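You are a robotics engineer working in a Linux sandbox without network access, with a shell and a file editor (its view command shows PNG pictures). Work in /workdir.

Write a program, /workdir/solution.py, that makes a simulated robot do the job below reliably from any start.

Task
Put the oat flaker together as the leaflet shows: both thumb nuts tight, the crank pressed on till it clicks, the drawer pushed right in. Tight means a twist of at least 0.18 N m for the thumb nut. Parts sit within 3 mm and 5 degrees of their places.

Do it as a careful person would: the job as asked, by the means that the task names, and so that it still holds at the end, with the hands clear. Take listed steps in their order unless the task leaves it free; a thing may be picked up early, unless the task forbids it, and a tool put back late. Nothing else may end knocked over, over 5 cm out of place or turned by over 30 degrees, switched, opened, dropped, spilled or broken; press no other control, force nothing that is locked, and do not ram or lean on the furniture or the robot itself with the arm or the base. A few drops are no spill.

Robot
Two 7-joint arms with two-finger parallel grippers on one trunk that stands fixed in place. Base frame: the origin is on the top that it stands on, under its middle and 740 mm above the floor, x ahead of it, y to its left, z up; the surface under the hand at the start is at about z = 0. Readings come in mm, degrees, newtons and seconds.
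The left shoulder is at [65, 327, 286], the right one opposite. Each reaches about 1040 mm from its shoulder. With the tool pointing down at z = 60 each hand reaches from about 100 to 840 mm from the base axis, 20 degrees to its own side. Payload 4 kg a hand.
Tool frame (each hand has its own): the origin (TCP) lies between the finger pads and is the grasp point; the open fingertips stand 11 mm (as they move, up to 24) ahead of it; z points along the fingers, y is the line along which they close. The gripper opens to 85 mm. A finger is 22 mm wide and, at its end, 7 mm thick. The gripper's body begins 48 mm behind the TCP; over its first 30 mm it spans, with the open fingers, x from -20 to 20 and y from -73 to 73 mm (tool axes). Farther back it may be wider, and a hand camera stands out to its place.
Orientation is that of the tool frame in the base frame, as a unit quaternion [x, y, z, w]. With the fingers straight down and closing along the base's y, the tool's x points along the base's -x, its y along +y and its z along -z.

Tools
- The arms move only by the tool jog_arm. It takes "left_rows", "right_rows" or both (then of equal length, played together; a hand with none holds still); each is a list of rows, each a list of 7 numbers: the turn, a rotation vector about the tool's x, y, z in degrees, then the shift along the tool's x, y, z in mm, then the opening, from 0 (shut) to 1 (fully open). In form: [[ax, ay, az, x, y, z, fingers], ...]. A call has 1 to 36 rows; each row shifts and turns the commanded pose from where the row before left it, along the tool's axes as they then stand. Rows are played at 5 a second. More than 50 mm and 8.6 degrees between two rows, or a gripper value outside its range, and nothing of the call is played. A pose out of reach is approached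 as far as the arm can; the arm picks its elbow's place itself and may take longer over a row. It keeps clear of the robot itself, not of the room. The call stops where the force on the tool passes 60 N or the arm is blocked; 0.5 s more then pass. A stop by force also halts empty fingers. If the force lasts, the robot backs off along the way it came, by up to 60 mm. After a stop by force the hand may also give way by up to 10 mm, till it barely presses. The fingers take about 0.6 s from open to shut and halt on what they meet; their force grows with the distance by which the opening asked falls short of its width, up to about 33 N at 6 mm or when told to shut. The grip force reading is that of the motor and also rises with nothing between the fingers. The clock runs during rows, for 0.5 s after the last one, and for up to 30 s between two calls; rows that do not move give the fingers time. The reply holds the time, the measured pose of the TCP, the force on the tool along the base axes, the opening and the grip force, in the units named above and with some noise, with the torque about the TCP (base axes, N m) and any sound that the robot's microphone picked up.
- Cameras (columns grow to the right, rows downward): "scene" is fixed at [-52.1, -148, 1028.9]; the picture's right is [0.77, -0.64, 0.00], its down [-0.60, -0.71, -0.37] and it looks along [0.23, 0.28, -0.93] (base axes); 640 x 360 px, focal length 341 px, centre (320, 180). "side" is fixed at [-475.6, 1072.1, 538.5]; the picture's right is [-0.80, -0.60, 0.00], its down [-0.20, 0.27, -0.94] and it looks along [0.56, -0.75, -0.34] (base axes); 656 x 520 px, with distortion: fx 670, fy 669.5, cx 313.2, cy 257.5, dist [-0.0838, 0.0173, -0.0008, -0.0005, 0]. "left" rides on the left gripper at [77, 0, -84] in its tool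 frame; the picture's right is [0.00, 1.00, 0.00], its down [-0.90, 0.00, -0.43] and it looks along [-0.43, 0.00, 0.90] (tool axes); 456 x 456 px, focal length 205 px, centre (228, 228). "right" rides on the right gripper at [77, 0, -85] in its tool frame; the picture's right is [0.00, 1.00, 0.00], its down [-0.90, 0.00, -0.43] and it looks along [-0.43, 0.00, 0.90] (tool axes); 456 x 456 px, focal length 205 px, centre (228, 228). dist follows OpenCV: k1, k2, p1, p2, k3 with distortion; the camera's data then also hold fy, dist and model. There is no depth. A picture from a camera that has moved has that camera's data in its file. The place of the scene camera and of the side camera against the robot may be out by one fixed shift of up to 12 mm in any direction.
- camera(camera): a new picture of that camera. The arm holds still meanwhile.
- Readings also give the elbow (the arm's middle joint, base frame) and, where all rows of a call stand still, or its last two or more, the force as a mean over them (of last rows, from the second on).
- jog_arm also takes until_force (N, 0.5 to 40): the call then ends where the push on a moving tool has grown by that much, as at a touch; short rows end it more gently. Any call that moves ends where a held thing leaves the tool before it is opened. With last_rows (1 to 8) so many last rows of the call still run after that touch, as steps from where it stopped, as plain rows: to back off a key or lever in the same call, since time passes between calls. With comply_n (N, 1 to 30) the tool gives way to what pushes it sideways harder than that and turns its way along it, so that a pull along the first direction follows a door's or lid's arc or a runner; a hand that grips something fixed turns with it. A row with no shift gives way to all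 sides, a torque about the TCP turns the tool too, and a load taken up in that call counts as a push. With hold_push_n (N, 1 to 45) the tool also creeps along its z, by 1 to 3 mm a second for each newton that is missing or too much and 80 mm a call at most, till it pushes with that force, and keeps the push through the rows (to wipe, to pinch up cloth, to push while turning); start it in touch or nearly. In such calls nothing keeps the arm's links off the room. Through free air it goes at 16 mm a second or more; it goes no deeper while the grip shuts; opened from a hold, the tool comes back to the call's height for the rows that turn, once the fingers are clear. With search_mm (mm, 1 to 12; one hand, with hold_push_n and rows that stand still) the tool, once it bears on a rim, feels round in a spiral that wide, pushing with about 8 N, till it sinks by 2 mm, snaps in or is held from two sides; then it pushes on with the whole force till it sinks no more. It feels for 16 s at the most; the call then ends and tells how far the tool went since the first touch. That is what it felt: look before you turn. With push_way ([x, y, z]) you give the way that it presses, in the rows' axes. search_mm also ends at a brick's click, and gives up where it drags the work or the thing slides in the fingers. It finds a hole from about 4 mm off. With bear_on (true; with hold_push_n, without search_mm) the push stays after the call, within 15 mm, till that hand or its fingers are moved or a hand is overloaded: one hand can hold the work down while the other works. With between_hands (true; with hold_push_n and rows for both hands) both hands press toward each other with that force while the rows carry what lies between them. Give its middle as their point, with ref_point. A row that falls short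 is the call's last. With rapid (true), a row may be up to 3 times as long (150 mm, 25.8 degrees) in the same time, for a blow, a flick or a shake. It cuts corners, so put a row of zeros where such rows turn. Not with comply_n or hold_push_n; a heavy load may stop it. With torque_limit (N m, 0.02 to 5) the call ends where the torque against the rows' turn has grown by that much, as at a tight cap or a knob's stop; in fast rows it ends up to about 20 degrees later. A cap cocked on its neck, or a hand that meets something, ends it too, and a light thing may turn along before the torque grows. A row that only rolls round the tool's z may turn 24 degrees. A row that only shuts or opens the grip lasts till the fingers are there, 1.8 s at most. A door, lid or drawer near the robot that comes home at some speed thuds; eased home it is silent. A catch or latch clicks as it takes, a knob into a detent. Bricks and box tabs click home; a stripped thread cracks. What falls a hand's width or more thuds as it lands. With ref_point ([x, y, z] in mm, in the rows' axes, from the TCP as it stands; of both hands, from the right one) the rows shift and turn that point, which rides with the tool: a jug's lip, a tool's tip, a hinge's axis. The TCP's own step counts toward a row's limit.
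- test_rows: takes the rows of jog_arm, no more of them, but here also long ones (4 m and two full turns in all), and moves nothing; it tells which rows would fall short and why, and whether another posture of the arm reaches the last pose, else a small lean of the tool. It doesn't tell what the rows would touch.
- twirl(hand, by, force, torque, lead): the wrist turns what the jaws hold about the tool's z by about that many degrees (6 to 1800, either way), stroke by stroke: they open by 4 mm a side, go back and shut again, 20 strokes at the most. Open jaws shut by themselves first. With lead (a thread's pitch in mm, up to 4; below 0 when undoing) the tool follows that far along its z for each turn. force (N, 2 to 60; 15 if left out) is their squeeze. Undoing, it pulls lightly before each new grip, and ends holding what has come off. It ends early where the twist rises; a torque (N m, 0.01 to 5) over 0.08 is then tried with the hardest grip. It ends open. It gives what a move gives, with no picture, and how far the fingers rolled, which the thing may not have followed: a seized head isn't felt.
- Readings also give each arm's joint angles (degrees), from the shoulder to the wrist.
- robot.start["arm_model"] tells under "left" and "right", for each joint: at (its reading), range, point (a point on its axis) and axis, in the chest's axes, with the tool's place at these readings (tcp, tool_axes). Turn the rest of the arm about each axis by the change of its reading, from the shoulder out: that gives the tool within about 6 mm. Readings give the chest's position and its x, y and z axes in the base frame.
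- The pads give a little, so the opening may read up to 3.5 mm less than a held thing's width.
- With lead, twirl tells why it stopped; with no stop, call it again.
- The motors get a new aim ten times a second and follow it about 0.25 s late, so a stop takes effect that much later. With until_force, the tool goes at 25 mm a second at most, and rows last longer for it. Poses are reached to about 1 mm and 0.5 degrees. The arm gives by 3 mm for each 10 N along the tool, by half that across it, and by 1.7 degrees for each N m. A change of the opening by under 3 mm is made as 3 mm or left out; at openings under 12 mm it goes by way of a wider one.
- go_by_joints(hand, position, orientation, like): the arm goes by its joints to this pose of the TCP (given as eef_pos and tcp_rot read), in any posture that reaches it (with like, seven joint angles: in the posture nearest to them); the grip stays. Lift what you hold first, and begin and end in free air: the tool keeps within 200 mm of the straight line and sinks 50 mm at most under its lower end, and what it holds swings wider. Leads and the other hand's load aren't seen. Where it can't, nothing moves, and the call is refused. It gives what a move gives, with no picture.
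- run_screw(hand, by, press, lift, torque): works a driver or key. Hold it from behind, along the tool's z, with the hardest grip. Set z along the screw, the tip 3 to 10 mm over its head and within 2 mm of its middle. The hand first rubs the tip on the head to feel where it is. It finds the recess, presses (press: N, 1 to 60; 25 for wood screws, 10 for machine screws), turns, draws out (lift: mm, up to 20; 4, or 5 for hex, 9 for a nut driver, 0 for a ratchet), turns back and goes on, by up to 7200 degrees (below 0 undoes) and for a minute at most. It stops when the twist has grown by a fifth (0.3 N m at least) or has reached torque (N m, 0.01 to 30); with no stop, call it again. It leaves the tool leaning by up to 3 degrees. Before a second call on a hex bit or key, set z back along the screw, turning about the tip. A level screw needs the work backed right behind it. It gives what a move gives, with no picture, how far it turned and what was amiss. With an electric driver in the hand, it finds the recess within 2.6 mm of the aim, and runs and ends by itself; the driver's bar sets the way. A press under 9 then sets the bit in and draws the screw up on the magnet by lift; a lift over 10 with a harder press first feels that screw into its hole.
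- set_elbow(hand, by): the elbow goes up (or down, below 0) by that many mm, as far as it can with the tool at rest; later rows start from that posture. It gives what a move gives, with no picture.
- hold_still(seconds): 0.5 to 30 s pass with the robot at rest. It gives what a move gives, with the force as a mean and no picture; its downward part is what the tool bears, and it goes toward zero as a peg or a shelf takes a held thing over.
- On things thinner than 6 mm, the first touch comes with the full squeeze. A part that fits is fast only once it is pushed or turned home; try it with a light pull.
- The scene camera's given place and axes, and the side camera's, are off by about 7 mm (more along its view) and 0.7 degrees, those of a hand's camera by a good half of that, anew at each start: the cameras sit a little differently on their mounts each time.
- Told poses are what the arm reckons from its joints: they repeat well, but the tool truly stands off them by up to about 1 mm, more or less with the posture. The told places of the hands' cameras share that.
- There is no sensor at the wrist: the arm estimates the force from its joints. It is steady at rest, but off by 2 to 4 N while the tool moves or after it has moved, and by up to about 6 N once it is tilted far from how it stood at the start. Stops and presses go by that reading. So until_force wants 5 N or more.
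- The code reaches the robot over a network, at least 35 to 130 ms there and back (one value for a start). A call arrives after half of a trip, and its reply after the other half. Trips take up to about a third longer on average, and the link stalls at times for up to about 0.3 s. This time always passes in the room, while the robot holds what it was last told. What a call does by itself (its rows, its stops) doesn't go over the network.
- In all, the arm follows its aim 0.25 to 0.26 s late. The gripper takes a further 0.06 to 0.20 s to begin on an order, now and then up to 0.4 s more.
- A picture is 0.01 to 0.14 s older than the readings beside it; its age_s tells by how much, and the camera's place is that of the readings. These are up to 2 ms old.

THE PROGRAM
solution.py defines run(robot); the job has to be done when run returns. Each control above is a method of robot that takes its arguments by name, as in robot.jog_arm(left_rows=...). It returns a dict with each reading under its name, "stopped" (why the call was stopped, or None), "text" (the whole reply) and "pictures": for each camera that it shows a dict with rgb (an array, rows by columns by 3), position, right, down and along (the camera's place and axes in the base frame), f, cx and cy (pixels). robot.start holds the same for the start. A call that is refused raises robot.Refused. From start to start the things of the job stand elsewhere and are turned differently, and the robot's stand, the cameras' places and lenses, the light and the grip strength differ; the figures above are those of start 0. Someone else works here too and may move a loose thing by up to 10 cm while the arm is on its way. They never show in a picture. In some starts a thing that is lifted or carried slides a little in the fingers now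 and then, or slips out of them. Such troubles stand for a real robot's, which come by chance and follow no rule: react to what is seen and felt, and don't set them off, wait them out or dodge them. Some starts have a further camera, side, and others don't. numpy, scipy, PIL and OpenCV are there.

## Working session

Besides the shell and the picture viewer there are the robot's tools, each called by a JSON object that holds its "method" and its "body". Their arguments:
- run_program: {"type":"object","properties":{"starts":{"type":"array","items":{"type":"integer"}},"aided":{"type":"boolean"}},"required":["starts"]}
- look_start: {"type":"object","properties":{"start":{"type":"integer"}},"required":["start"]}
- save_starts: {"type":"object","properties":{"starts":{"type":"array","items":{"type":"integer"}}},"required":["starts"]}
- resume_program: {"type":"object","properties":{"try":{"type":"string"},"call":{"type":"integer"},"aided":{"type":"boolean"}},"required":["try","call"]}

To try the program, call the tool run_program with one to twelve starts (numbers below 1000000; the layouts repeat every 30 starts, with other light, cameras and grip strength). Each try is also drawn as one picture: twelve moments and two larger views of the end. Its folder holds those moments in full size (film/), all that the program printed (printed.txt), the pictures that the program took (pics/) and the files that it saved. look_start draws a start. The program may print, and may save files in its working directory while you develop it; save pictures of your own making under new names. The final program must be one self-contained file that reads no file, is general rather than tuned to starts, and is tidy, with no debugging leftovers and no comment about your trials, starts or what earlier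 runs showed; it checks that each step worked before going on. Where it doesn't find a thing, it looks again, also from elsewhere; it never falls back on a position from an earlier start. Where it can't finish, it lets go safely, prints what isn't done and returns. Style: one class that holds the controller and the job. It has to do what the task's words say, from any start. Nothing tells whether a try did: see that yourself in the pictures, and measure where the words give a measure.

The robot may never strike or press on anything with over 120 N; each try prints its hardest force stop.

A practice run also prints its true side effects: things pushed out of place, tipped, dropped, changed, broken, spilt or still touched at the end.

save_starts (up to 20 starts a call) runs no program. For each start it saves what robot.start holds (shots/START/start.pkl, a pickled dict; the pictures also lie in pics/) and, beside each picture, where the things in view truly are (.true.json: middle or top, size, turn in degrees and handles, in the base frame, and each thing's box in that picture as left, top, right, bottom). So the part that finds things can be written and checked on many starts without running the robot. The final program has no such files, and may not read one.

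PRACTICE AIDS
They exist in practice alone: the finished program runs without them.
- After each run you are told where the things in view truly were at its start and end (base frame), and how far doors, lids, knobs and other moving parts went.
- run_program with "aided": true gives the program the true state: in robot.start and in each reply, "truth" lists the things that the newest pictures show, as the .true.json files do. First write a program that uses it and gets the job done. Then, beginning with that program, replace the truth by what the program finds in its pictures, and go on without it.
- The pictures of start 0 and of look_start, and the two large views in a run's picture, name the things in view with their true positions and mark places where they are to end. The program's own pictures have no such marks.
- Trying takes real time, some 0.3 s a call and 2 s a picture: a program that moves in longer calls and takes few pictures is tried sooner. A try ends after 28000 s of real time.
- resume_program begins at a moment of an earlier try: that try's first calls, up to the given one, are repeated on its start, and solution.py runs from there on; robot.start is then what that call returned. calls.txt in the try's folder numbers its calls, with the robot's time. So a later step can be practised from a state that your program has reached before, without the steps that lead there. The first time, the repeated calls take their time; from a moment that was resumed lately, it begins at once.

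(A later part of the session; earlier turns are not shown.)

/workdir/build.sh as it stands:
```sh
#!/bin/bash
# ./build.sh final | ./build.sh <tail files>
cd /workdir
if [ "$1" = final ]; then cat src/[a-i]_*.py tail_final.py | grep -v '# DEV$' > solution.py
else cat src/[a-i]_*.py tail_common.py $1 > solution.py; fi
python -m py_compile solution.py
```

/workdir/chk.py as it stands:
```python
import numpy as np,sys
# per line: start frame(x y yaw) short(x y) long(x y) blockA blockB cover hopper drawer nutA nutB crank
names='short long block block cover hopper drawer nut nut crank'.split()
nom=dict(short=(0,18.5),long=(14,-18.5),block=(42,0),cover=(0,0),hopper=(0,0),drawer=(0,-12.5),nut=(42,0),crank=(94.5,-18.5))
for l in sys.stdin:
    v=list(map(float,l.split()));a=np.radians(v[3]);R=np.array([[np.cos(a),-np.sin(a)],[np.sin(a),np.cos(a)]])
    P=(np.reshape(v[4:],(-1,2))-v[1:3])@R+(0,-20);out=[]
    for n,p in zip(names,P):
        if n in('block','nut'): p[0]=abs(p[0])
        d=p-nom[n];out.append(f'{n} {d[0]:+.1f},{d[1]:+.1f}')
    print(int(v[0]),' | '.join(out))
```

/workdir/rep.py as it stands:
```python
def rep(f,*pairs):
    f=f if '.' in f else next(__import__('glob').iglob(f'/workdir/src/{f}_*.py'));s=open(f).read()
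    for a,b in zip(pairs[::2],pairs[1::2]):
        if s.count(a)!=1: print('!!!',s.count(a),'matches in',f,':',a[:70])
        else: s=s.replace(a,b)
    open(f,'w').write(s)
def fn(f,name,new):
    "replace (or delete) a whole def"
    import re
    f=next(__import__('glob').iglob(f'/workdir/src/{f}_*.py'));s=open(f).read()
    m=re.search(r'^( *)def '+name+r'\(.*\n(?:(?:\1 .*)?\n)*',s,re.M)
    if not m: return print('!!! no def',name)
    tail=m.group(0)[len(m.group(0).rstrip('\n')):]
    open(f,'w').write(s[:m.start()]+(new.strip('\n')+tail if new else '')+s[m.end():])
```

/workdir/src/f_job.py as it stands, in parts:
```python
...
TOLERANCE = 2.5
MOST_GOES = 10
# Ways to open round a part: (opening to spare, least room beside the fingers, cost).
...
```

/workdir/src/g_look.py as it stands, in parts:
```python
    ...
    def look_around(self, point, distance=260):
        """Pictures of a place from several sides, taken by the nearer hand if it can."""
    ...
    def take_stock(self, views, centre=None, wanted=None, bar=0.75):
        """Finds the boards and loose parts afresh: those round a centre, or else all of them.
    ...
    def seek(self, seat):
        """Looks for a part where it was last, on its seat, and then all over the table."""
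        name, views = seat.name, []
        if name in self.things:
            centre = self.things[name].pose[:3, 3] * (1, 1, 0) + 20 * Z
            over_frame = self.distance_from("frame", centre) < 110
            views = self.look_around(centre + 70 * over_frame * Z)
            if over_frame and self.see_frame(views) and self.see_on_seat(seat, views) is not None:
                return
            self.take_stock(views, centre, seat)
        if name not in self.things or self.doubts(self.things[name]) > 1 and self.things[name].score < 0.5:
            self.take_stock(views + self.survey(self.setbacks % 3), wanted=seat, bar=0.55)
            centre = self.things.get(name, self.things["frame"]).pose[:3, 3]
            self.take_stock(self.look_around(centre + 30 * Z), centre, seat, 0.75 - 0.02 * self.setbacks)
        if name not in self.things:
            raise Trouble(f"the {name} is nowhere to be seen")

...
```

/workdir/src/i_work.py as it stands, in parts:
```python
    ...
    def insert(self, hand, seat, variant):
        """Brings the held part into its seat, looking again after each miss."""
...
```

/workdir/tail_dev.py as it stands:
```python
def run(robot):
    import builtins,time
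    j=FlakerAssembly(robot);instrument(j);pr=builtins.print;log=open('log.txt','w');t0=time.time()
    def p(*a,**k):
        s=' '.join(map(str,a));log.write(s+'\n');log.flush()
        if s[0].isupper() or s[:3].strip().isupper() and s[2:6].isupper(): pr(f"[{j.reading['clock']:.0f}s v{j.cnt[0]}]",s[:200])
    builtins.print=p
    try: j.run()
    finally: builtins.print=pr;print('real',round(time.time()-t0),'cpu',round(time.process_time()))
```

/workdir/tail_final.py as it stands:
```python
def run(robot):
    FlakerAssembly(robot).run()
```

View /workdir/tmp/m.png

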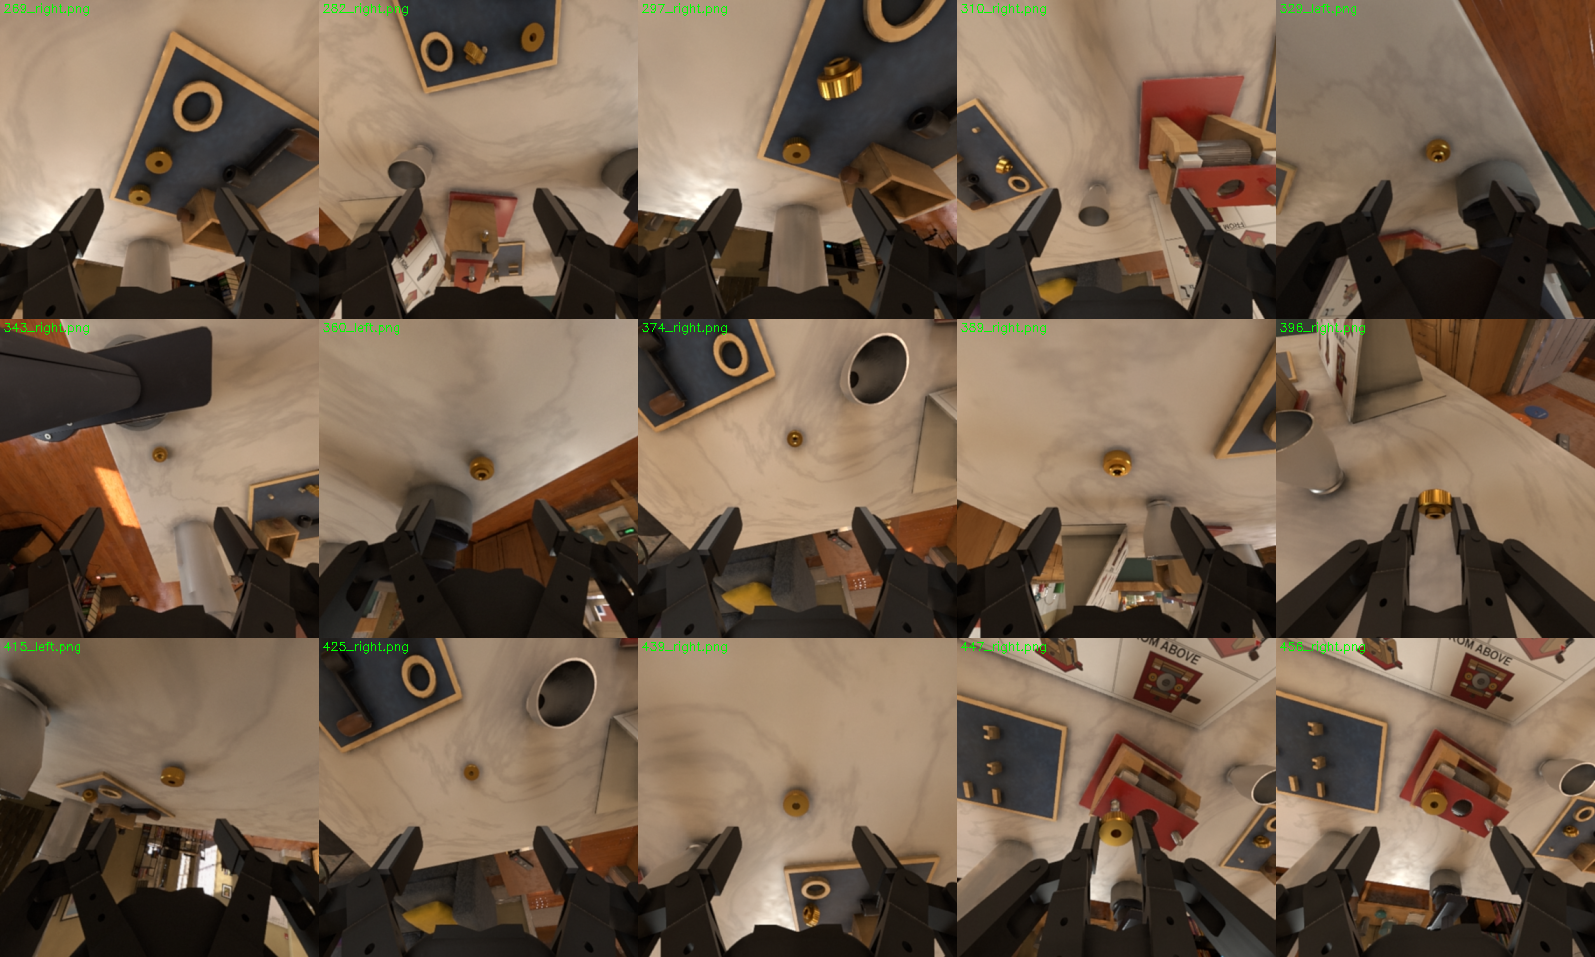

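```bash
cd /workdir && cat > tmp/p.py <<'E'
import sys;sys.path.insert(0,'/workdir')
from rep import *
rep('f','MOST_GOES = 10','MOST_GOES = 15')
rep('g','''            self.take_stock(self.look_around(centre + 30 * Z), centre, seat, 0.75 - 0.02 * self.setbacks)''',
'''            self.take_stock(self.look_around(centre + 30 * Z), centre, seat, max(0.75 - 0.02 * self.setbacks, 0.57))''')
E
python tmp/p.py; ./build.sh tail_dev.py; rm -f runs/0[012]*/v*.pkl; rm -rf runs/0[012]*/pics; du -sh runs
```

```text
5.9G	runs
```

{"method": "run_program", "body": {"starts": [220,221,222,223,224,225,226,227,228,229], "aided": true}}

```text
start 220: the program ran to its end; ended at 1291 s after 532 calls; force stops 0; side effects: none; picture: runs/041_start220/film.png
truly, at the start (base frame, mm): oat flaker frame middle [298.0, 75.0, 78.0], turned -102.0 degrees; short roller middle [383.0, 355.0, 28.0], turned -4.0 degrees; long roller middle [322.0, 345.0, 28.0], turned -4.0 degrees; bearing block middle [250.0, 235.0, 23.0], turned 81.0 degrees; bearing block middle [422.0, 237.0, 19.0], turned 62.0 degrees; roller cover middle [261.0, 353.0, 21.0], turned -94.0 degrees; oat hopper middle [348.0, -278.0, 48.0], turned -93.0 degrees; oat drawer middle [226.0, -373.0, 31.0], turned 177.0 degrees; thumb nut middle [226.0, -263.0, 17.0], turned -93.0 degrees; thumb nut middle [286.0, -266.0, 17.0], turned -93.0 degrees; flaker crank middle [327.0, -381.0, 19.0], turned -98.0 degrees; oat flaker leaflet middle [605.0, 199.0, 133.0], turned -95.0 degrees; hopper board middle [283.0, -341.0, 9.0], turned -93.0 degrees; roller board middle [321.0, 314.0, 16.0], turned -94.0 degrees
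truly, at the end (base frame, mm): oat flaker frame middle [298.0, 76.0, 78.0], turned -102.0 degrees; short roller middle [336.0, 68.0, 100.0], turned -12.0 degrees; long roller middle [297.0, 63.0, 100.0], turned 168.0 degrees; bearing block middle [309.0, 30.0, 119.0], turned 78.0 degrees; bearing block middle [327.0, 113.0, 119.0], turned 78.0 degrees; roller cover middle [318.0, 71.0, 137.0], turned -102.0 degrees; oat hopper middle [318.0, 72.0, 171.0], turned -74.0 degrees; oat drawer middle [306.0, 75.0, 37.0], turned -102.0 degrees; thumb nut middle [326.0, 113.0, 148.0], turned 3.0 degrees; thumb nut middle [309.0, 31.0, 148.0], turned -116.0 degrees; flaker crank middle [279.0, -16.0, 70.0], turned -12.0 degrees; dish cloth middle [200.0, 831.0, 162.0], its own corners [[126.0, 904.0, 161.0], [127.0, 901.0, 163.0], [278.0, 893.0, 162.0], [277.0, 894.0, 161.0]], 52% lying open; arepa press middle [441.0, 848.0, 180.0], turned -93.0 degrees
[417s v59] Setback with the left nut: the left nut is not where it was
[700s v72] Setback with the right nut: the right nut is not where it was
[1136s v101] Setback with the drawer: the drawer is not where it was
[1274s v118] The oat flaker is assembled.
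real 3185 cpu 130

start 221: the program ran to its end; ended at 1174 s after 471 calls; force stops 0; side effects: none; picture: runs/041_start221/film.png
truly, at the start (base frame, mm): oat flaker frame middle [260.0, 183.0, 78.0], turned -84.0 degrees; short roller middle [331.0, 470.0, 28.0], turned -2.0 degrees; long roller middle [270.0, 457.0, 28.0], turned -2.0 degrees; bearing block middle [220.0, 350.0, 23.0], turned -92.0 degrees; bearing block middle [370.0, 294.0, 15.0], turned -89.0 degrees; roller cover middle [209.0, 464.0, 21.0], turned -92.0 degrees; oat hopper middle [285.0, 24.0, 39.0], turned -147.0 degrees; oat drawer middle [207.0, -272.0, 31.0], turned -178.0 degrees; thumb nut middle [199.0, -162.0, 17.0], turned -88.0 degrees; thumb nut middle [259.0, -160.0, 17.0], turned -88.0 degrees; flaker crank middle [308.0, -272.0, 19.0], turned -94.0 degrees; oat flaker leaflet middle [540.0, 320.0, 133.0], turned -89.0 degrees; roller board middle [270.0, 427.0, 16.0], turned -92.0 degrees; hopper board middle [261.0, -235.0, 9.0], turned -88.0 degrees
truly, at the end (base frame, mm): oat flaker frame middle [262.0, 186.0, 78.0], turned -83.0 degrees; short roller middle [300.0, 192.0, 100.0], turned 7.0 degrees; long roller middle [265.0, 173.0, 100.0], turned -173.0 degrees; bearing block middle [277.0, 231.0, 119.0], turned -83.0 degrees; bearing block middle [287.0, 147.0, 119.0], turned -83.0 degrees; roller cover middle [282.0, 188.0, 137.0], turned 97.0 degrees; oat hopper middle [282.0, 189.0, 171.0], turned -113.0 degrees; oat drawer middle [269.0, 187.0, 37.0], turned -83.0 degrees; thumb nut middle [276.0, 230.0, 148.0], turned -155.0 degrees; thumb nut middle [286.0, 147.0, 148.0], turned -126.0 degrees; flaker crank middle [273.0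, 93.0, 70.0], turned 7.0 degrees; roller board middle [269.0, 427.0, 16.0], turned -92.0 degrees
[1157s v101] The oat flaker is assembled.
real 2924 cpu 92

start 222: the program ran to its end; ended at 1137 s after 474 calls; force stops 0; side effects: none; picture: runs/041_start222/film.png
truly, at the start (base frame, mm): oat flaker frame middle [343.0, 91.0, 78.0], turned -101.0 degrees; short roller middle [417.0, 387.0, 28.0], turned -3.0 degrees; long roller middle [357.0, 376.0, 28.0], turned -3.0 degrees; bearing block middle [265.0, 273.0, 23.0], turned 121.0 degrees; bearing block middle [494.0, 421.0, 15.0], turned 40.0 degrees; roller cover middle [296.0, 383.0, 21.0], turned -93.0 degrees; oat hopper middle [447.0, -100.0, 39.0], turned 73.0 degrees; oat drawer middle [247.0, -335.0, 31.0], turned 177.0 degrees; thumb nut middle [248.0, -225.0, 17.0], turned -93.0 degrees; thumb nut middle [308.0, -228.0, 17.0], turned -93.0 degrees; flaker crank middle [348.0, -344.0, 19.0], turned -99.0 degrees; oat flaker leaflet middle [633.0, 199.0, 133.0], turned -93.0 degrees; roller board middle [356.0, 345.0, 16.0], turned -93.0 degrees; hopper board middle [304.0, -303.0, 9.0], turned -93.0 degrees
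truly, at the end (base frame, mm): oat flaker frame middle [345.0, 93.0, 78.0], turned -101.0 degrees; short roller middle [383.0, 87.0, 100.0], turned -11.0 degrees; long roller middle [344.0, 80.0, 100.0], turned 169.0 degrees; bearing block middle [358.0, 49.0, 119.0], turned 79.0 degrees; bearing block middle [372.0, 132.0, 119.0], turned 79.0 degrees; roller cover middle [366.0, 90.0, 137.0], turned -101.0 degrees; oat hopper middle [365.0, 90.0, 171.0], turned 122.0 degrees; oat drawer middle [352.0, 92.0, 37.0], turned -101.0 degrees; thumb nut middle [373.0, 131.0, 148.0], turned -144.0 degrees; thumb nut middle [357.0, 48.0, 148.0], turned -23.0 degrees; flaker crank middle [328.0, 1.0, 70.0], turned -11.0 degrees
[881s v73] Setback with the hopper: the hopper is not where it was
[1120s v103] The oat flaker is assembled.
real 2919 cpu 94

start 223: the program ran to its end; ended at 1416 s after 586 calls; force stops 0; side effects: none; picture: runs/041_start223/film.png
truly, at the start (base frame, mm): oat flaker frame middle [314.0, 111.0, 78.0], turned -82.0 degrees; short roller middle [364.0, 376.0, 28.0], turned -2.0 degrees; long roller middle [303.0, 364.0, 28.0], turned -2.0 degrees; bearing block middle [203.0, 258.0, 19.0], turned -78.0 degrees; bearing block middle [447.0, 270.0, 15.0], turned -4.0 degrees; roller cover middle [242.0, 370.0, 21.0], turned -92.0 degrees; oat hopper middle [436.0, -360.0, 39.0], turned -170.0 degrees; oat drawer middle [204.0, -334.0, 31.0], turned -180.0 degrees; thumb nut middle [199.0, -224.0, 17.0], turned -90.0 degrees; thumb nut middle [259.0, -224.0, 17.0], turned -90.0 degrees; flaker crank middle [305.0, -337.0, 19.0], turned -95.0 degrees; oat flaker leaflet middle [557.0, 269.0, 133.0], turned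 -93.0 degrees; hopper board middle [259.0, -299.0, 9.0], turned -90.0 degrees; roller board middle [303.0, 333.0, 16.0], turned -92.0 degrees
truly, at the end (base frame, mm): oat flaker frame middle [315.0, 114.0, 78.0], turned -81.0 degrees; short roller middle [353.0, 120.0, 100.0], turned 8.0 degrees; long roller middle [318.0, 101.0, 100.0], turned -171.0 degrees; bearing block middle [329.0, 159.0, 119.0], turned -81.0 degrees; bearing block middle [340.0, 76.0, 119.0], turned 99.0 degrees; roller cover middle [334.0, 117.0, 137.0], turned -81.0 degrees; oat hopper middle [333.0, 117.0, 171.0], turned -72.0 degrees; oat drawer middle [322.0, 116.0, 37.0], turned -81.0 degrees; thumb nut middle [328.0, 158.0, 148.0], turned -5.0 degrees; thumb nut middle [341.0, 75.0, 148.0], turned -121.0 degrees; flaker crank middle [330.0, 22.0, 70.0], turned 9.0 degrees
[375s v49] Setback with the right block: the right block is not where it was
[1399s v121] The oat flaker is assembled.
real 3361 cpu 117

start 224: the program ran to its end; ended at 1192 s after 480 calls; force stops 0; side effects: none; picture: runs/041_start224/film.png
truly, at the start (base frame, mm): oat flaker frame middle [287.0, 85.0, 78.0], turned -109.0 degrees; short roller middle [375.0, 354.0, 28.0], turned -3.0 degrees; long roller middle [315.0, 343.0, 28.0], turned -3.0 degrees; bearing block middle [263.0, 236.0, 23.0], turned -93.0 degrees; bearing block middle [468.0, 336.0, 15.0], turned 175.0 degrees; roller cover middle [254.0, 350.0, 21.0], turned -93.0 degrees; oat hopper middle [424.0, -356.0, 39.0], turned -63.0 degrees; oat drawer middle [207.0, -369.0, 31.0], turned 177.0 degrees; thumb nut middle [207.0, -259.0, 17.0], turned -93.0 degrees; thumb nut middle [267.0, -261.0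, 17.0], turned -93.0 degrees; flaker crank middle [308.0, -377.0, 19.0], turned -98.0 degrees; hopper board middle [264.0, -336.0, 9.0], turned -93.0 degrees; oat flaker leaflet middle [604.0, 211.0, 133.0], turned -93.0 degrees; roller board middle [314.0, 312.0, 16.0], turned -93.0 degrees
truly, at the end (base frame, mm): oat flaker frame middle [288.0, 88.0, 78.0], turned -108.0 degrees; short roller middle [325.0, 75.0, 100.0], turned -18.0 degrees; long roller middle [286.0, 75.0, 100.0], turned 162.0 degrees; bearing block middle [294.0, 42.0, 119.0], turned -108.0 degrees; bearing block middle [321.0, 122.0, 119.0], turned 71.0 degrees; roller cover middle [307.0, 82.0, 137.0], turned -109.0 degrees; oat hopper middle [307.0, 82.0, 171.0], turned 38.0 degrees; oat drawer middle [295.0, 86.0, 37.0], turned -108.0 degrees; thumb nut middle [294.0, 42.0, 148.0], turned -7.0 degrees; thumb nut middle [320.0, 122.0, 148.0], turned -125.0 degrees; flaker crank middle [258.0, 0.0, 70.0], turned -18.0 degrees
[1176s v101] The oat flaker is assembled.
real 3029 cpu 95

start 225: the program ran to its end; ended at 1154 s after 453 calls; force stops 0; side effects: none; picture: runs/041_start225/film.png
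truly, at the start (base frame, mm): oat flaker frame middle [355.0, 121.0, 78.0], turned -95.0 degrees; short roller middle [379.0, 387.0, 28.0], turned -3.0 degrees; long roller middle [318.0, 377.0, 28.0], turned -3.0 degrees; bearing block middle [266.0, 271.0, 23.0], turned -93.0 degrees; bearing block middle [389.0, 272.0, 23.0], turned -107.0 degrees; roller cover middle [257.0, 384.0, 21.0], turned -93.0 degrees; oat hopper middle [380.0, -31.0, 39.0], turned -17.0 degrees; oat drawer middle [200.0, -287.0, 31.0], turned -178.0 degrees; thumb nut middle [191.0, -177.0, 17.0], turned -88.0 degrees; thumb nut middle [251.0, -175.0, 17.0], turned -88.0 degrees; flaker crank middle [301.0, -286.0, 19.0], turned -93.0 degrees; oat flaker leaflet middle [574.0, 226.0, 133.0], turned -96.0 degrees; roller board middle [317.0, 346.0, 16.0], turned -93.0 degrees; hopper board middle [254.0, -250.0, 9.0], turned -88.0 degrees
truly, at the end (base frame, mm): oat flaker frame middle [356.0, 121.0, 78.0], turned -95.0 degrees; short roller middle [394.0, 119.0, 100.0], turned -4.0 degrees; long roller middle [356.0, 108.0, 100.0], turned 175.0 degrees; bearing block middle [379.0, 161.0, 119.0], turned -95.0 degrees; bearing block middle [373.0, 78.0, 119.0], turned -95.0 degrees; roller cover middle [375.0, 120.0, 137.0], turned -95.0 degrees; oat hopper middle [375.0, 120.0, 171.0], turned -22.0 degrees; oat drawer middle [363.0, 121.0, 37.0], turned -95.0 degrees; thumb nut middle [372.0, 78.0, 148.0], turned -174.0 degrees; thumb nut middle [379.0, 161.0, 148.0], turned -21.0 degrees; flaker crank middle [349.0, 28.0, 70.0], turned -5.0 degrees
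[993s v80] Setback with the crank: the right hand fell short of a pose
[1144s v97] The oat flaker is assembled.
real 2877 cpu 91

start 226: the program ran to its end; ended at 1315 s after 481 calls; force stops 0; side effects: none; picture: runs/041_start226/film.png
truly, at the start (base frame, mm): oat flaker frame middle [304.0, 98.0, 78.0], turned -94.0 degrees; short roller middle [385.0, 360.0, 28.0], turned 0.0 degrees; long roller middle [325.0, 345.0, 28.0], turned 0.0 degrees; bearing block middle [444.0, 330.0, 15.0], turned -21.0 degrees; bearing block middle [463.0, 180.0, 15.0], turned -26.0 degrees; roller cover middle [264.0, 349.0, 21.0], turned -90.0 degrees; oat hopper middle [580.0, -101.0, 39.0], turned -139.0 degrees; oat drawer middle [252.0, -373.0, 31.0], turned -179.0 degrees; thumb nut middle [245.0, -263.0, 17.0], turned -89.0 degrees; thumb nut middle [305.0, -262.0, 17.0], turned -89.0 degrees; flaker crank middle [353.0, -374.0, 19.0], turned -94.0 degrees; oat flaker leaflet middle [596.0, 231.0, 133.0], turned -90.0 degrees; roller board middle [326.0, 314.0, 16.0], turned -90.0 degrees; hopper board middle [306.0, -337.0, 9.0], turned -89.0 degrees
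truly, at the end (base frame, mm): oat flaker frame middle [306.0, 100.0, 78.0], turned -94.0 degrees; short roller middle [344.0, 96.0, 100.0], turned -4.0 degrees; long roller middle [306.0, 87.0, 100.0], turned 176.0 degrees; bearing block middle [328.0, 140.0, 119.0], turned -94.0 degrees; bearing block middle [323.0, 56.0, 119.0], turned -94.0 degrees; roller cover middle [326.0, 99.0, 137.0], turned -94.0 degrees; oat hopper middle [325.0, 99.0, 171.0], turned -116.0 degrees; oat drawer middle [313.0, 100.0, 37.0], turned -93.0 degrees; thumb nut middle [323.0, 57.0, 148.0], turned -22.0 degrees; thumb nut middle [328.0, 141.0, 148.0], turned 12.0 degrees; flaker crank middle [301.0, 6.0, 70.0], turned -4.0 degrees; arepa press middle [403.0, 860.0, 180.0], turned -90.0 degrees; arepa press lid middle [573.0, 861.0, 330.0], turned to 110.0 degrees (shut 0.0, open 110.0)
truly, parts that move: arepa press lid turns from 0 (shut) to 110 (open) degrees: 110 at the start, 110 to 110 on the way, 110 at the end
[1298s v100] The oat flaker is assembled.
real 3304 cpu 93

start 227: the program ran to its end; ended at 1276 s after 521 calls; force stops 0; side effects: none; picture: runs/041_start227/film.png
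truly, at the start (base frame, mm): oat flaker frame middle [355.0, 68.0, 78.0], turned -87.0 degrees; short roller middle [399.0, 344.0, 28.0], turned -1.0 degrees; long roller middle [339.0, 331.0, 28.0], turned -1.0 degrees; bearing block middle [455.0, 330.0, 15.0], turned -8.0 degrees; bearing block middle [421.0, 234.0, 23.0], turned -171.0 degrees; roller cover middle [277.0, 336.0, 21.0], turned -91.0 degrees; oat hopper middle [420.0, -92.0, 39.0], turned 74.0 degrees; oat drawer middle [248.0, -383.0, 31.0], turned 179.0 degrees; thumb nut middle [246.0, -273.0, 17.0], turned -91.0 degrees; thumb nut middle [306.0, -275.0, 17.0], turned -91.0 degrees; flaker crank middle [349.0, -389.0, 19.0], turned -97.0 degrees; oat flaker leaflet middle [588.0, 169.0, 133.0], turned -92.0 degrees; roller board middle [339.0, 300.0, 16.0], turned -91.0 degrees; hopper board middle [304.0, -350.0, 9.0], turned -91.0 degrees
truly, at the end (base frame, mm): oat flaker frame middle [355.0, 68.0, 78.0], turned -87.0 degrees; short roller middle [394.0, 71.0, 100.0], turned 3.0 degrees; long roller middle [357.0, 55.0, 100.0], turned -177.0 degrees; bearing block middle [372.0, 112.0, 119.0], turned -87.0 degrees; bearing block middle [377.0, 28.0, 119.0], turned 93.0 degrees; roller cover middle [375.0, 69.0, 137.0], turned -87.0 degrees; oat hopper middle [375.0, 69.0, 171.0], turned 30.0 degrees; oat drawer middle [362.0, 68.0, 37.0], turned -87.0 degrees; thumb nut middle [373.0, 111.0, 148.0], turned 17.0 degrees; thumb nut middle [377.0, 27.0, 148.0], turned -12.0 degrees; flaker crank middle [360.0, -25.0, 70.0], turned 3.0 degrees
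[918s v73] Setback with the hopper: the hopper is not where it was
[954s v79] Setback with the hopper: the fingers missed the hopper
[1260s v112] The oat flaker is assembled.
real 3053 cpu 101

start 228: the program ran to its end; ended at 1295 s after 535 calls; force stops 0; side effects: none; picture: runs/041_start228/film.png
truly, at the start (base frame, mm): oat flaker frame middle [315.0, 45.0, 78.0], turned -97.0 degrees; short roller middle [409.0, 316.0, 28.0], turned -7.0 degrees; long roller middle [348.0, 309.0, 28.0], turned -7.0 degrees; bearing block middle [206.0, -89.0, 15.0], turned 168.0 degrees; bearing block middle [484.0, 324.0, 15.0], turned -171.0 degrees; roller cover middle [288.0, 320.0, 21.0], turned -97.0 degrees; oat hopper middle [485.0, -111.0, 39.0], turned -108.0 degrees; oat drawer middle [183.0, -389.0, 31.0], turned 177.0 degrees; thumb nut middle [185.0, -279.0, 17.0], turned -93.0 degrees; thumb nut middle [245.0, -283.0, 17.0], turned -93.0 degrees; flaker crank middle [284.0, -399.0, 19.0], turned -99.0 degrees; oat flaker leaflet middle [601.0, 177.0, 133.0], turned -96.0 degrees; roller board middle [345.0, 278.0, 16.0], turned -97.0 degrees; hopper board middle [240.0, -358.0, 9.0], turned -93.0 degrees
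truly, at the end (base frame, mm): oat flaker frame middle [315.0, 45.0, 78.0], turned -97.0 degrees; short roller middle [353.0, 42.0, 100.0], turned -7.0 degrees; long roller middle [315.0, 32.0, 100.0], turned 173.0 degrees; bearing block middle [330.0, 2.0, 119.0], turned 83.0 degrees; bearing block middle [341.0, 84.0, 119.0], turned 83.0 degrees; roller cover middle [336.0, 43.0, 137.0], turned -97.0 degrees; oat hopper middle [335.0, 43.0, 171.0], turned -85.0 degrees; oat drawer middle [323.0, 46.0, 37.0], turned -97.0 degrees; thumb nut middle [330.0, 1.0, 148.0], turned -84.0 degrees; thumb nut middle [340.0, 85.0, 148.0], turned 6.0 degrees; flaker crank middle [306.0, -48.0, 70.0], turned -7.0 degrees
truly, parts that move: arepa press lid turns from 0 (shut) to 110 (open) degrees: 110 at the start, 110 to 110 on the way, 110 at the end
[1031s v86] Setback with the drawer: the drawer slipped out of the fingers
[1076s v92] Setback with the drawer: the drawer is not where it was
[1279s v116] The oat flaker is assembled.
real 3158 cpu 113

start 229: the program ran to its end; ended at 1241 s after 489 calls; force stops 0; side effects: none; picture: runs/041_start229/film.png
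truly, at the start (base frame, mm): oat flaker frame middle [298.0, 51.0, 78.0], turned -92.0 degrees; short roller middle [352.0, 319.0, 28.0], turned 3.0 degrees; long roller middle [293.0, 301.0, 28.0], turned 3.0 degrees; bearing block middle [252.0, 190.0, 23.0], turned -87.0 degrees; bearing block middle [472.0, -89.0, 15.0], turned 17.0 degrees; roller cover middle [231.0, 302.0, 21.0], turned -87.0 degrees; oat hopper middle [481.0, -370.0, 39.0], turned -19.0 degrees; oat drawer middle [258.0, -418.0, 31.0], turned -177.0 degrees; thumb nut middle [247.0, -308.0, 17.0], turned -87.0 degrees; thumb nut middle [306.0, -305.0, 17.0], turned -87.0 degrees; flaker crank middle [359.0, -415.0, 19.0], turned -92.0 degrees; oat flaker leaflet middle [554.0, 200.0, 133.0], turned -79.0 degrees; hopper board middle [311.0, -380.0, 9.0], turned -87.0 degrees
truly, at the end (base frame, mm): oat flaker frame middle [298.0, 51.0, 78.0], turned -92.0 degrees; short roller middle [337.0, 48.0, 100.0], turned -3.0 degrees; long roller middle [299.0, 38.0, 100.0], turned 178.0 degrees; bearing block middle [320.0, 92.0, 119.0], turned -92.0 degrees; bearing block middle [317.0, 9.0, 119.0], turned 88.0 degrees; roller cover middle [318.0, 51.0, 137.0], turned -92.0 degrees; oat hopper middle [318.0, 51.0, 171.0], turned -17.0 degrees; oat drawer middle [306.0, 51.0, 37.0], turned -92.0 degrees; thumb nut middle [317.0, 8.0, 148.0], turned -105.0 degrees; thumb nut middle [320.0, 92.0, 148.0], turned -105.0 degrees; flaker crank middle [294.0, -42.0, 70.0], turned -2.0 degrees; arepa press middle [346.0, 819.0, 180.0], turned -87.0 degrees; arepa press lid middle [516.0, 828.0, 330.0], turned to 110.0 degrees (shut 0.0, open 110.0); dish cloth middle [108.0, 777.0, 162.0], its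 own corners [[27.0, 843.0, 161.0], [28.0, 839.0, 163.0], [179.0, 847.0, 162.0], [178.0, 848.0, 161.0]], 52% lying open; hopper board middle [311.0, -380.0, 9.0], turned -87.0 degrees
truly, parts that move: arepa press lid turns from 0 (shut) to 110 (open) degrees: 110 at the start, 110 to 110 on the way, 110 at the end
[670s v67] Setback with the right nut: the right nut is not where it was
[1224s v111] The oat flaker is assembled.
real 3184 cpu 109
```

```bash
cd /workdir; for s in 225 227 228 223; do echo "--- $s"; grep -v "twirl\|  press" runs/041_start$s/log.txt | grep -B4 -A5 "Setback" | cut -c1-220; done
```

```text
--- 225
  frame [-0.48  0.51  0.14  0.    0.12  0.02] 0.82 335 [v80] err [0.1 1.1 0.2] tilt 0.2/0
  insert left -0.2 off [-0.53  0.2   0.07] [-3.5 -4.2  1.1] False
  sound ['heard: snap'] snap
  relaxed [-3.5 -4.5  0.3] [ 0.6  1.2 -1.1]
Setback with the crank: the right hand fell short of a pose
  frame [ 0.02 -0.92 -0.86 -0.1   0.   -0.01] 0.77 1175 [v84] err [ 0.1  0.3 -0.7] tilt 0.1/0
  seat crank [1.56 0.29 0.23] 0.68 905 [v84] err [ 0.4  0.1 -1.1] tilt 90.1/90
== plan drawer [('right', 5.0, -30), None] 1013.4
  lying drawer [ 0.04  0.16 -0.56  0.08  0.22  0.08] 0.72 of 0.68 [v86] err [ 1.4 -0.3 -1.6] tilt 0.1/0
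picked drawer right lean -30 width 62.0 [ 44.   36.8 -19.2 140.7  42.1  40.2 -11.3]
--- 227
  frame [ 0.75  0.35 -0.5   0.   -0.4  -0.05] 0.66 305 [v71] err [-0.1  0.4  0.3] tilt 0.0/0
  seat right nut [-0.01 -0.03  0.72] 0.57 142 [v71] err [0.3 0.6 0.3] tilt 1.1/0
== plan hopper [('right', 0.2, 0), None] 913.4
  lying hopper [ 0.31 -0.32 -0.22 -0.11  0.08 -6.02] 0.42 of 0.61 [v73] err [ 0.3 -0.3  1.2] tilt 0.2/0
Setback with the hopper: the hopper is not where it was
  stock hopper 0.48 [v77] err [ 0.3 -0.1  0.5] tilt 0.1/0
== plan hopper [('right', 0.2, 0), None] 935.4
  lying hopper [-0.02  0.01  0.62 -0.14  0.09  6.01] 0.46 of 0.48 [v79] err [ 0.3 -0.   1.1] tilt 0.2/0
picked hopper right lean 0 width 0.0 [ 27.6  35.3  -8.1 107.5   7.5  37.9  19.7]
Setback with the hopper: the fingers missed the hopper
  stock hopper 0.61 [v83] err [ 0.6 -0.7  0.2] tilt 76.4/76
== plan hopper [('right', 4.9, -36), None] 973.0
  lying hopper [ 0.69 -0.47 -0.1  -0.11 -0.24  0.27] 0.68 of 0.61 [v85] err [ 1.3 -1.   0.3] tilt 76.2/76
picked hopper right lean -36 width 58.0 [ 16.3  52.3   2.   90.1 -23.5  69.3 -22.2]
  held [ 0.3   0.07 -0.39  0.11  0.18  0.1 ] 0.64 121 [v86] err [-0.8  0.5  1.8] tilt 0.4/0
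--- 228
  seat crank [ 0.73 -0.11  0.96] 0.7 861 [v84] err [-0.7  1.7 -1.3] tilt 90.4/90
== plan drawer [None, ('right', 7.3, -45)] 1005.6
  lying drawer [-0.34 -2.34 -0.77  0.57  0.36 -0.07] 0.56 of 0.56 [v86] err [ 0.8 -2.1 -1.4] tilt 0.2/0
picked drawer right lean -45 width 61.9 [-53.4  46.8  19.3 137.  -37.8  51.4  17. ]
Setback with the drawer: the drawer slipped out of the fingers
  stock other board 0.78 [v90] err [  0.6   1.5 -10.9] tilt 0.2/0
  stock drawer 0.7 [v90] err [ 0.9  1.  -0.9] tilt 0.3/0
== plan drawer [('left', 7.6, -20), ('left', 5.5, 20)] 1049.0
  lying drawer [-0.97 -0.02  1.32 -0.01 -0.13  0.61] 0.39 of 0.7 [v92] err [-48.2  33.    0.4] tilt 0.4/0
Setback with the drawer: the drawer is not where it was
  stock other board 0.63 [v96] err [  1.6   0.5 -10.5] tilt 0.2/0
  stock drawer 0.52 [v96] err [ 1.5 -0.2 -0.9] tilt 1.4/0
== plan drawer [('left', 7.9, -20), ('right', 3.5, -20)] 1115.3
  lying drawer [-0.31 -0.33  0.35  1.22  0.47 -0.02] 0.64 of 0.52 [v98] err [ 1.4 -1.1 -0.3] tilt 0.2/0
picked drawer right lean -20 width 61.9 [-22.9  31.5  22.3 140.6 -45.9  36.2   2.4]
--- 223
  frame [ 0.08 -0.03  0.17 -0.03  0.11  0.04] 0.61 444 [v47] err [-0.5 -0.7  1. ] tilt 0.8/0
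  seat left block [ 0.43 -0.24 -0.43] 0.74 190 [v47] err [ 0.5 -0.9  1.1] tilt 1.1/0
== plan right block [None, ('right', 23.3, -36)] 348.7
  lying right block [-0.98  0.3   0.89  0.14  0.4  -0.14] 0.5 of 0.67 [v49] err [-0.9 -0.4  0.9] tilt 179.6/180
Setback with the right block: the right block is not where it was
  stock one board 0.67 [v53] err [ -0.8   1.5 -16.8] tilt 0.9/0
  stock right block 0.68 [v53] err [-0.1 -0.1  0.3] tilt 179.8/180
== plan right block [None, ('right', 26.3, -36)] 412.0
  lying right block [-0.41 -0.31 -0.2   0.22  0.3  -0.01] 0.58 of 0.68 [v55] err [-0.4 -0.4  0.1] tilt 179.7/180
picked right block right lean -36 width 68.0 [72.9 66.9  3.3 57.4 40.2 53.8 79.6]
```

```bash
cd /workdir && cat runs/03[2459]*/printed.txt runs/04*/printed.txt | grep -o "Setback with.*" | sed 's/Setback with the [a-z ]*: //; s/the \(left \|right \|short \|long \)\?\(nut\|block\|roller\|cover\|hopper\|crank\|drawer\)/X/' | cut -c1-70 | sort | uniq -c | sort -rn; for f in runs/041*/log.txt; do awk '/picked crank/{f=1} f&&/insert left|search:|press|sound/{print} /seat crank/{f=0}' $f | cut -c1-60 | tr '\n' '|' | cut -c1-330; echo; done; cat tmp/res.py state.py
```

```text
     30 X slipped out of the fingers
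     28 X is not where it was
     12 there is no way to take hold of X
     12 X is nowhere to be seen
     11 the way down is out of reach
      8 it found no way there; nothing moved
      5 the right hand met something
      4 the fingers missed X
      1 the right hand fell short of a pose
  insert left -0.3 off [ 0.08  0.33 -0.28] [-3.1 -2.5 -0.6] |  press [ 1.77  0.12  0.02 -0.  ] [-3.5 -5.5 -0.2] 4.8 32.0 |  press [ 6.64  0.47  0.26 -0.  ] [-6.2 -9.9  1.9] 4.8 31.8 |  press [ 7.97  0.59  0.1  -0.  ] [ -6.5 -11.2   2.2] 4.8 32|  press [12.91  1.02  0.26 -0.  ] [ -8.6 -15.8   4. ] 4.8 31|  press [15.63  1.55  0.1

  insert left 15.2 off [  3.44 -14.88   0.41] [ 0.7 -3.2 -2.|  search: stopped in row 3 (right hand): it sank and bears a|  press [ 1.64  0.1  -0.07 -0.01] [-0.1 -3.4 -2.3] 4.9 27.2 |  press [ 6.43  0.5  -0.18 -0.01] [-0.9 -8.3 -0.9] 4.9 27.5 |  press [ 8.61  0.67 -0.28 -0.01] [ -1.  -10.5  -0.6] 4.9 27|  press [10.87  0.97 -0.3

  insert left -0.4 off [ 0.48  0.32 -0.45] [-2.8 -6.7  3.6] |  press [ 3.7   0.2  -0.26 -0.02] [-2.2 -5.2  2.4] 4.8 33.0 |  press [ 5.59  0.39 -0.41 -0.02] [-2.8 -7.   2.7] 4.8 33.7 |  press [ 8.65  0.63 -0.39 -0.02] [-5.4 -9.6  3.7] 4.8 33.2 |  press [12.27  0.88 -0.35 -0.02] [ -7.3 -12.9   4.4] 4.8 33|  press [14.66  1.1  -0.4

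  insert left -0.2 off [-0.54  0.1  -0.33] [ 0.8 -4.8  1.1] |  press [ 2.5   0.16 -0.44  0.01] [-0.3 -3.8  0.7] 4.8 33.6 |  press [ 5.71  0.37 -0.21  0.01] [-0.7 -7.1  1.6] 4.8 32.7 |  press [ 6.53  0.48 -0.42  0.01] [ 0.2 -7.8  1.2] 4.8 33.1 |  press [ 9.17  0.65 -0.44  0.01] [ -0.7 -10.6   2.3] 4.8 33|  press [11.97  0.82 -0.2

  insert left 15.1 off [ -4.37 -14.43  -0.17] [ 1.3 -0.6 -1.|  search: stopped in row 3 (right hand): it sank and bears a|  press [ 2.66  0.19 -0.22  0.03] [ 0.2 -3.7  1.6] 4.8 31.1 |  press [ 5.64  0.41 -0.28  0.03] [-2.  -6.1  2.8] 4.8 31.2 |  press [ 9.47  0.76 -0.22  0.03] [-3.3 -9.7  3.6] 4.8 31.8 |  press [12.57  1.3  -0.2

  insert left -0.2 off [-0.53  0.2   0.07] [-3.5 -4.2  1.1] |  press [ 3.64  0.3   0.1  -0.  ] [-5.6 -7.5  2.7] 4.8 37.1 |  press [ 5.43  0.5  -0.08 -0.  ] [-5.5 -9.3  3.2] 4.8 37.3 |  sound ['heard: snap'] snap|  press [ 9.06  1.49 -0.12 -0.  ] [ -6.  -12.9   2.5] 4.8 37|

  insert left 15.0 off [ -0.48 -15.04  -0.76] [-2.1 -3.8  0.|  search: stopped in row 3 (right hand): it sank and bears a|  press [ 2.81  0.2   0.5  -0.  ] [-3.5 -3.9  0. ] 4.7 30.1 |  press [ 7.19  0.51  0.49 -0.  ] [-7.3 -8.   0.2] 4.7 29.9 |  press [10.75  0.8   0.6  -0.  ] [ -8.2 -11.5   0.8] 4.7 30|  press [12.35  1.    0.6

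  insert left -0.2 off [ 0.55  0.26 -0.64] [-1.1 -6.   1.3] |  press [ 2.35  0.22 -0.1  -0.  ] [ 0.3 -7.9  0.8] 4.8 29.4 |  press [ 5.64  0.82 -0.   -0.  ] [  0.2 -11.2   1.8] 4.8 29|  press [ 8.    1.29 -0.1  -0.  ] [ -0.3 -13.6   3.2] 4.8 28|  sound ['heard: snap'] snap|  press [12.16  1.87  0.1  -0.  ] [ -0.8 -17.8   4.5] 4.8

  insert left -0.1 off [ 0.01  0.15 -0.05] [-5.4 -4.6  3.7] |  press [ 3.07  0.3  -0.01  0.1 ] [-6.1 -7.2  4. ] 4.9 28.6 |  press [5.97 0.61 0.2  0.1 ] [-7.8 -9.9  4.5] 4.9 28.1 [ 0.|  press [ 9.38  0.93  0.21 -0.  ] [ -9.7 -13.1   5.8] 4.9 28|  press [11.37  1.14  0.2  -0.  ] [-10.5 -15.    5.7] 4.9 28|  press [15.2   1.75  0.1

  insert left 14.7 off [ -0.89 -14.68  -0.57] [-0.3 -1.7  0.|  search: stopped in row 3 (right hand): it sank and bears a|  press [ 2.59  0.2  -0.1  -0.  ] [-0.7 -4.9 -1.4] 4.8 38.3 |  press [ 4.92  0.51 -0.2  -0.  ] [-1.3 -7.2  0.5] 4.8 37.8 |  press [ 8.34  0.81 -0.2  -0.  ] [ -1.8 -10.6   1. ] 4.8 38|  press [11.49  1.21 -0.2

def _prep(self):
    import base64
    d=pickle.loads(base64.b64decode(STATE));j=self;j.things={n:Rec(**t) for n,t in d['things'].items()};j.fitted=d['fitted'];j.hand=d['hand']
    for h,a in j.arms.items(): a.mount=d['mounts'][h];a.opening=d.get('opening',{}).get(h,j.width(h))
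    if d['held']: j.arms[d['hand']].held=Rec(**d['held']);j.arms[d['hand']].opening=0
    j.home=set(j.fitted[:len(j.fitted)-UNSEEN]);j.secured=set(j.home) if 'left nut' in j.home else set()
    for t in j.things.values(): j.usual_scores[t.kind]=0.6
    j.colours={'nut':np.array([0.39,-0.93,4.14]),'block':np.array([0.13,-0.15,5.1])}
FlakerAssembly.prepare=_prep
_fp=FlakerAssembly.fit_part
def _f(self,seat):
    if seat.name==STOP: raise SystemExit
    return _fp(self,seat)
FlakerAssembly.fit_part=_f
# state.py run view [nfitted] -> tmp/state.py (STATE literal) and prints the call to resume at
import sys,pickle,base64,glob
from dev import *
r=glob.glob(f'runs/{sys.argv[1]}*')[0];k=int(sys.argv[2]);d=pickle.load(open(f'{r}/v{k:03d}.pkl','rb'))
d.pop('view');d.pop('truth')
if 'mounts' not in d: d['mounts']=pickle.load(open(r+'/mounts.pkl','rb'))
if len(sys.argv)>3: d['fitted']=[s.name for s in SEATS[:int(sys.argv[3])]]
L=[l.split() for l in open(r+'/calls.txt') if l[0].isdigit()]
cams=[l for l in L if l[3]=='camera']
c=min(cams,key=lambda l:abs(float(l[1])-d['clock']-.1)) if 'clock' in d else cams[k-1]
n=int(c[0])-1
while [l for l in L if int(l[0])==n][0][3] in('camera','test_rows'): n-=1
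open('tmp/state.py','w').write(f'STATE={base64.b64encode(pickle.dumps(d))!r}\n');print('resume',r,'call',n,d['fitted'],d['held'] and d['held']['name'])
```

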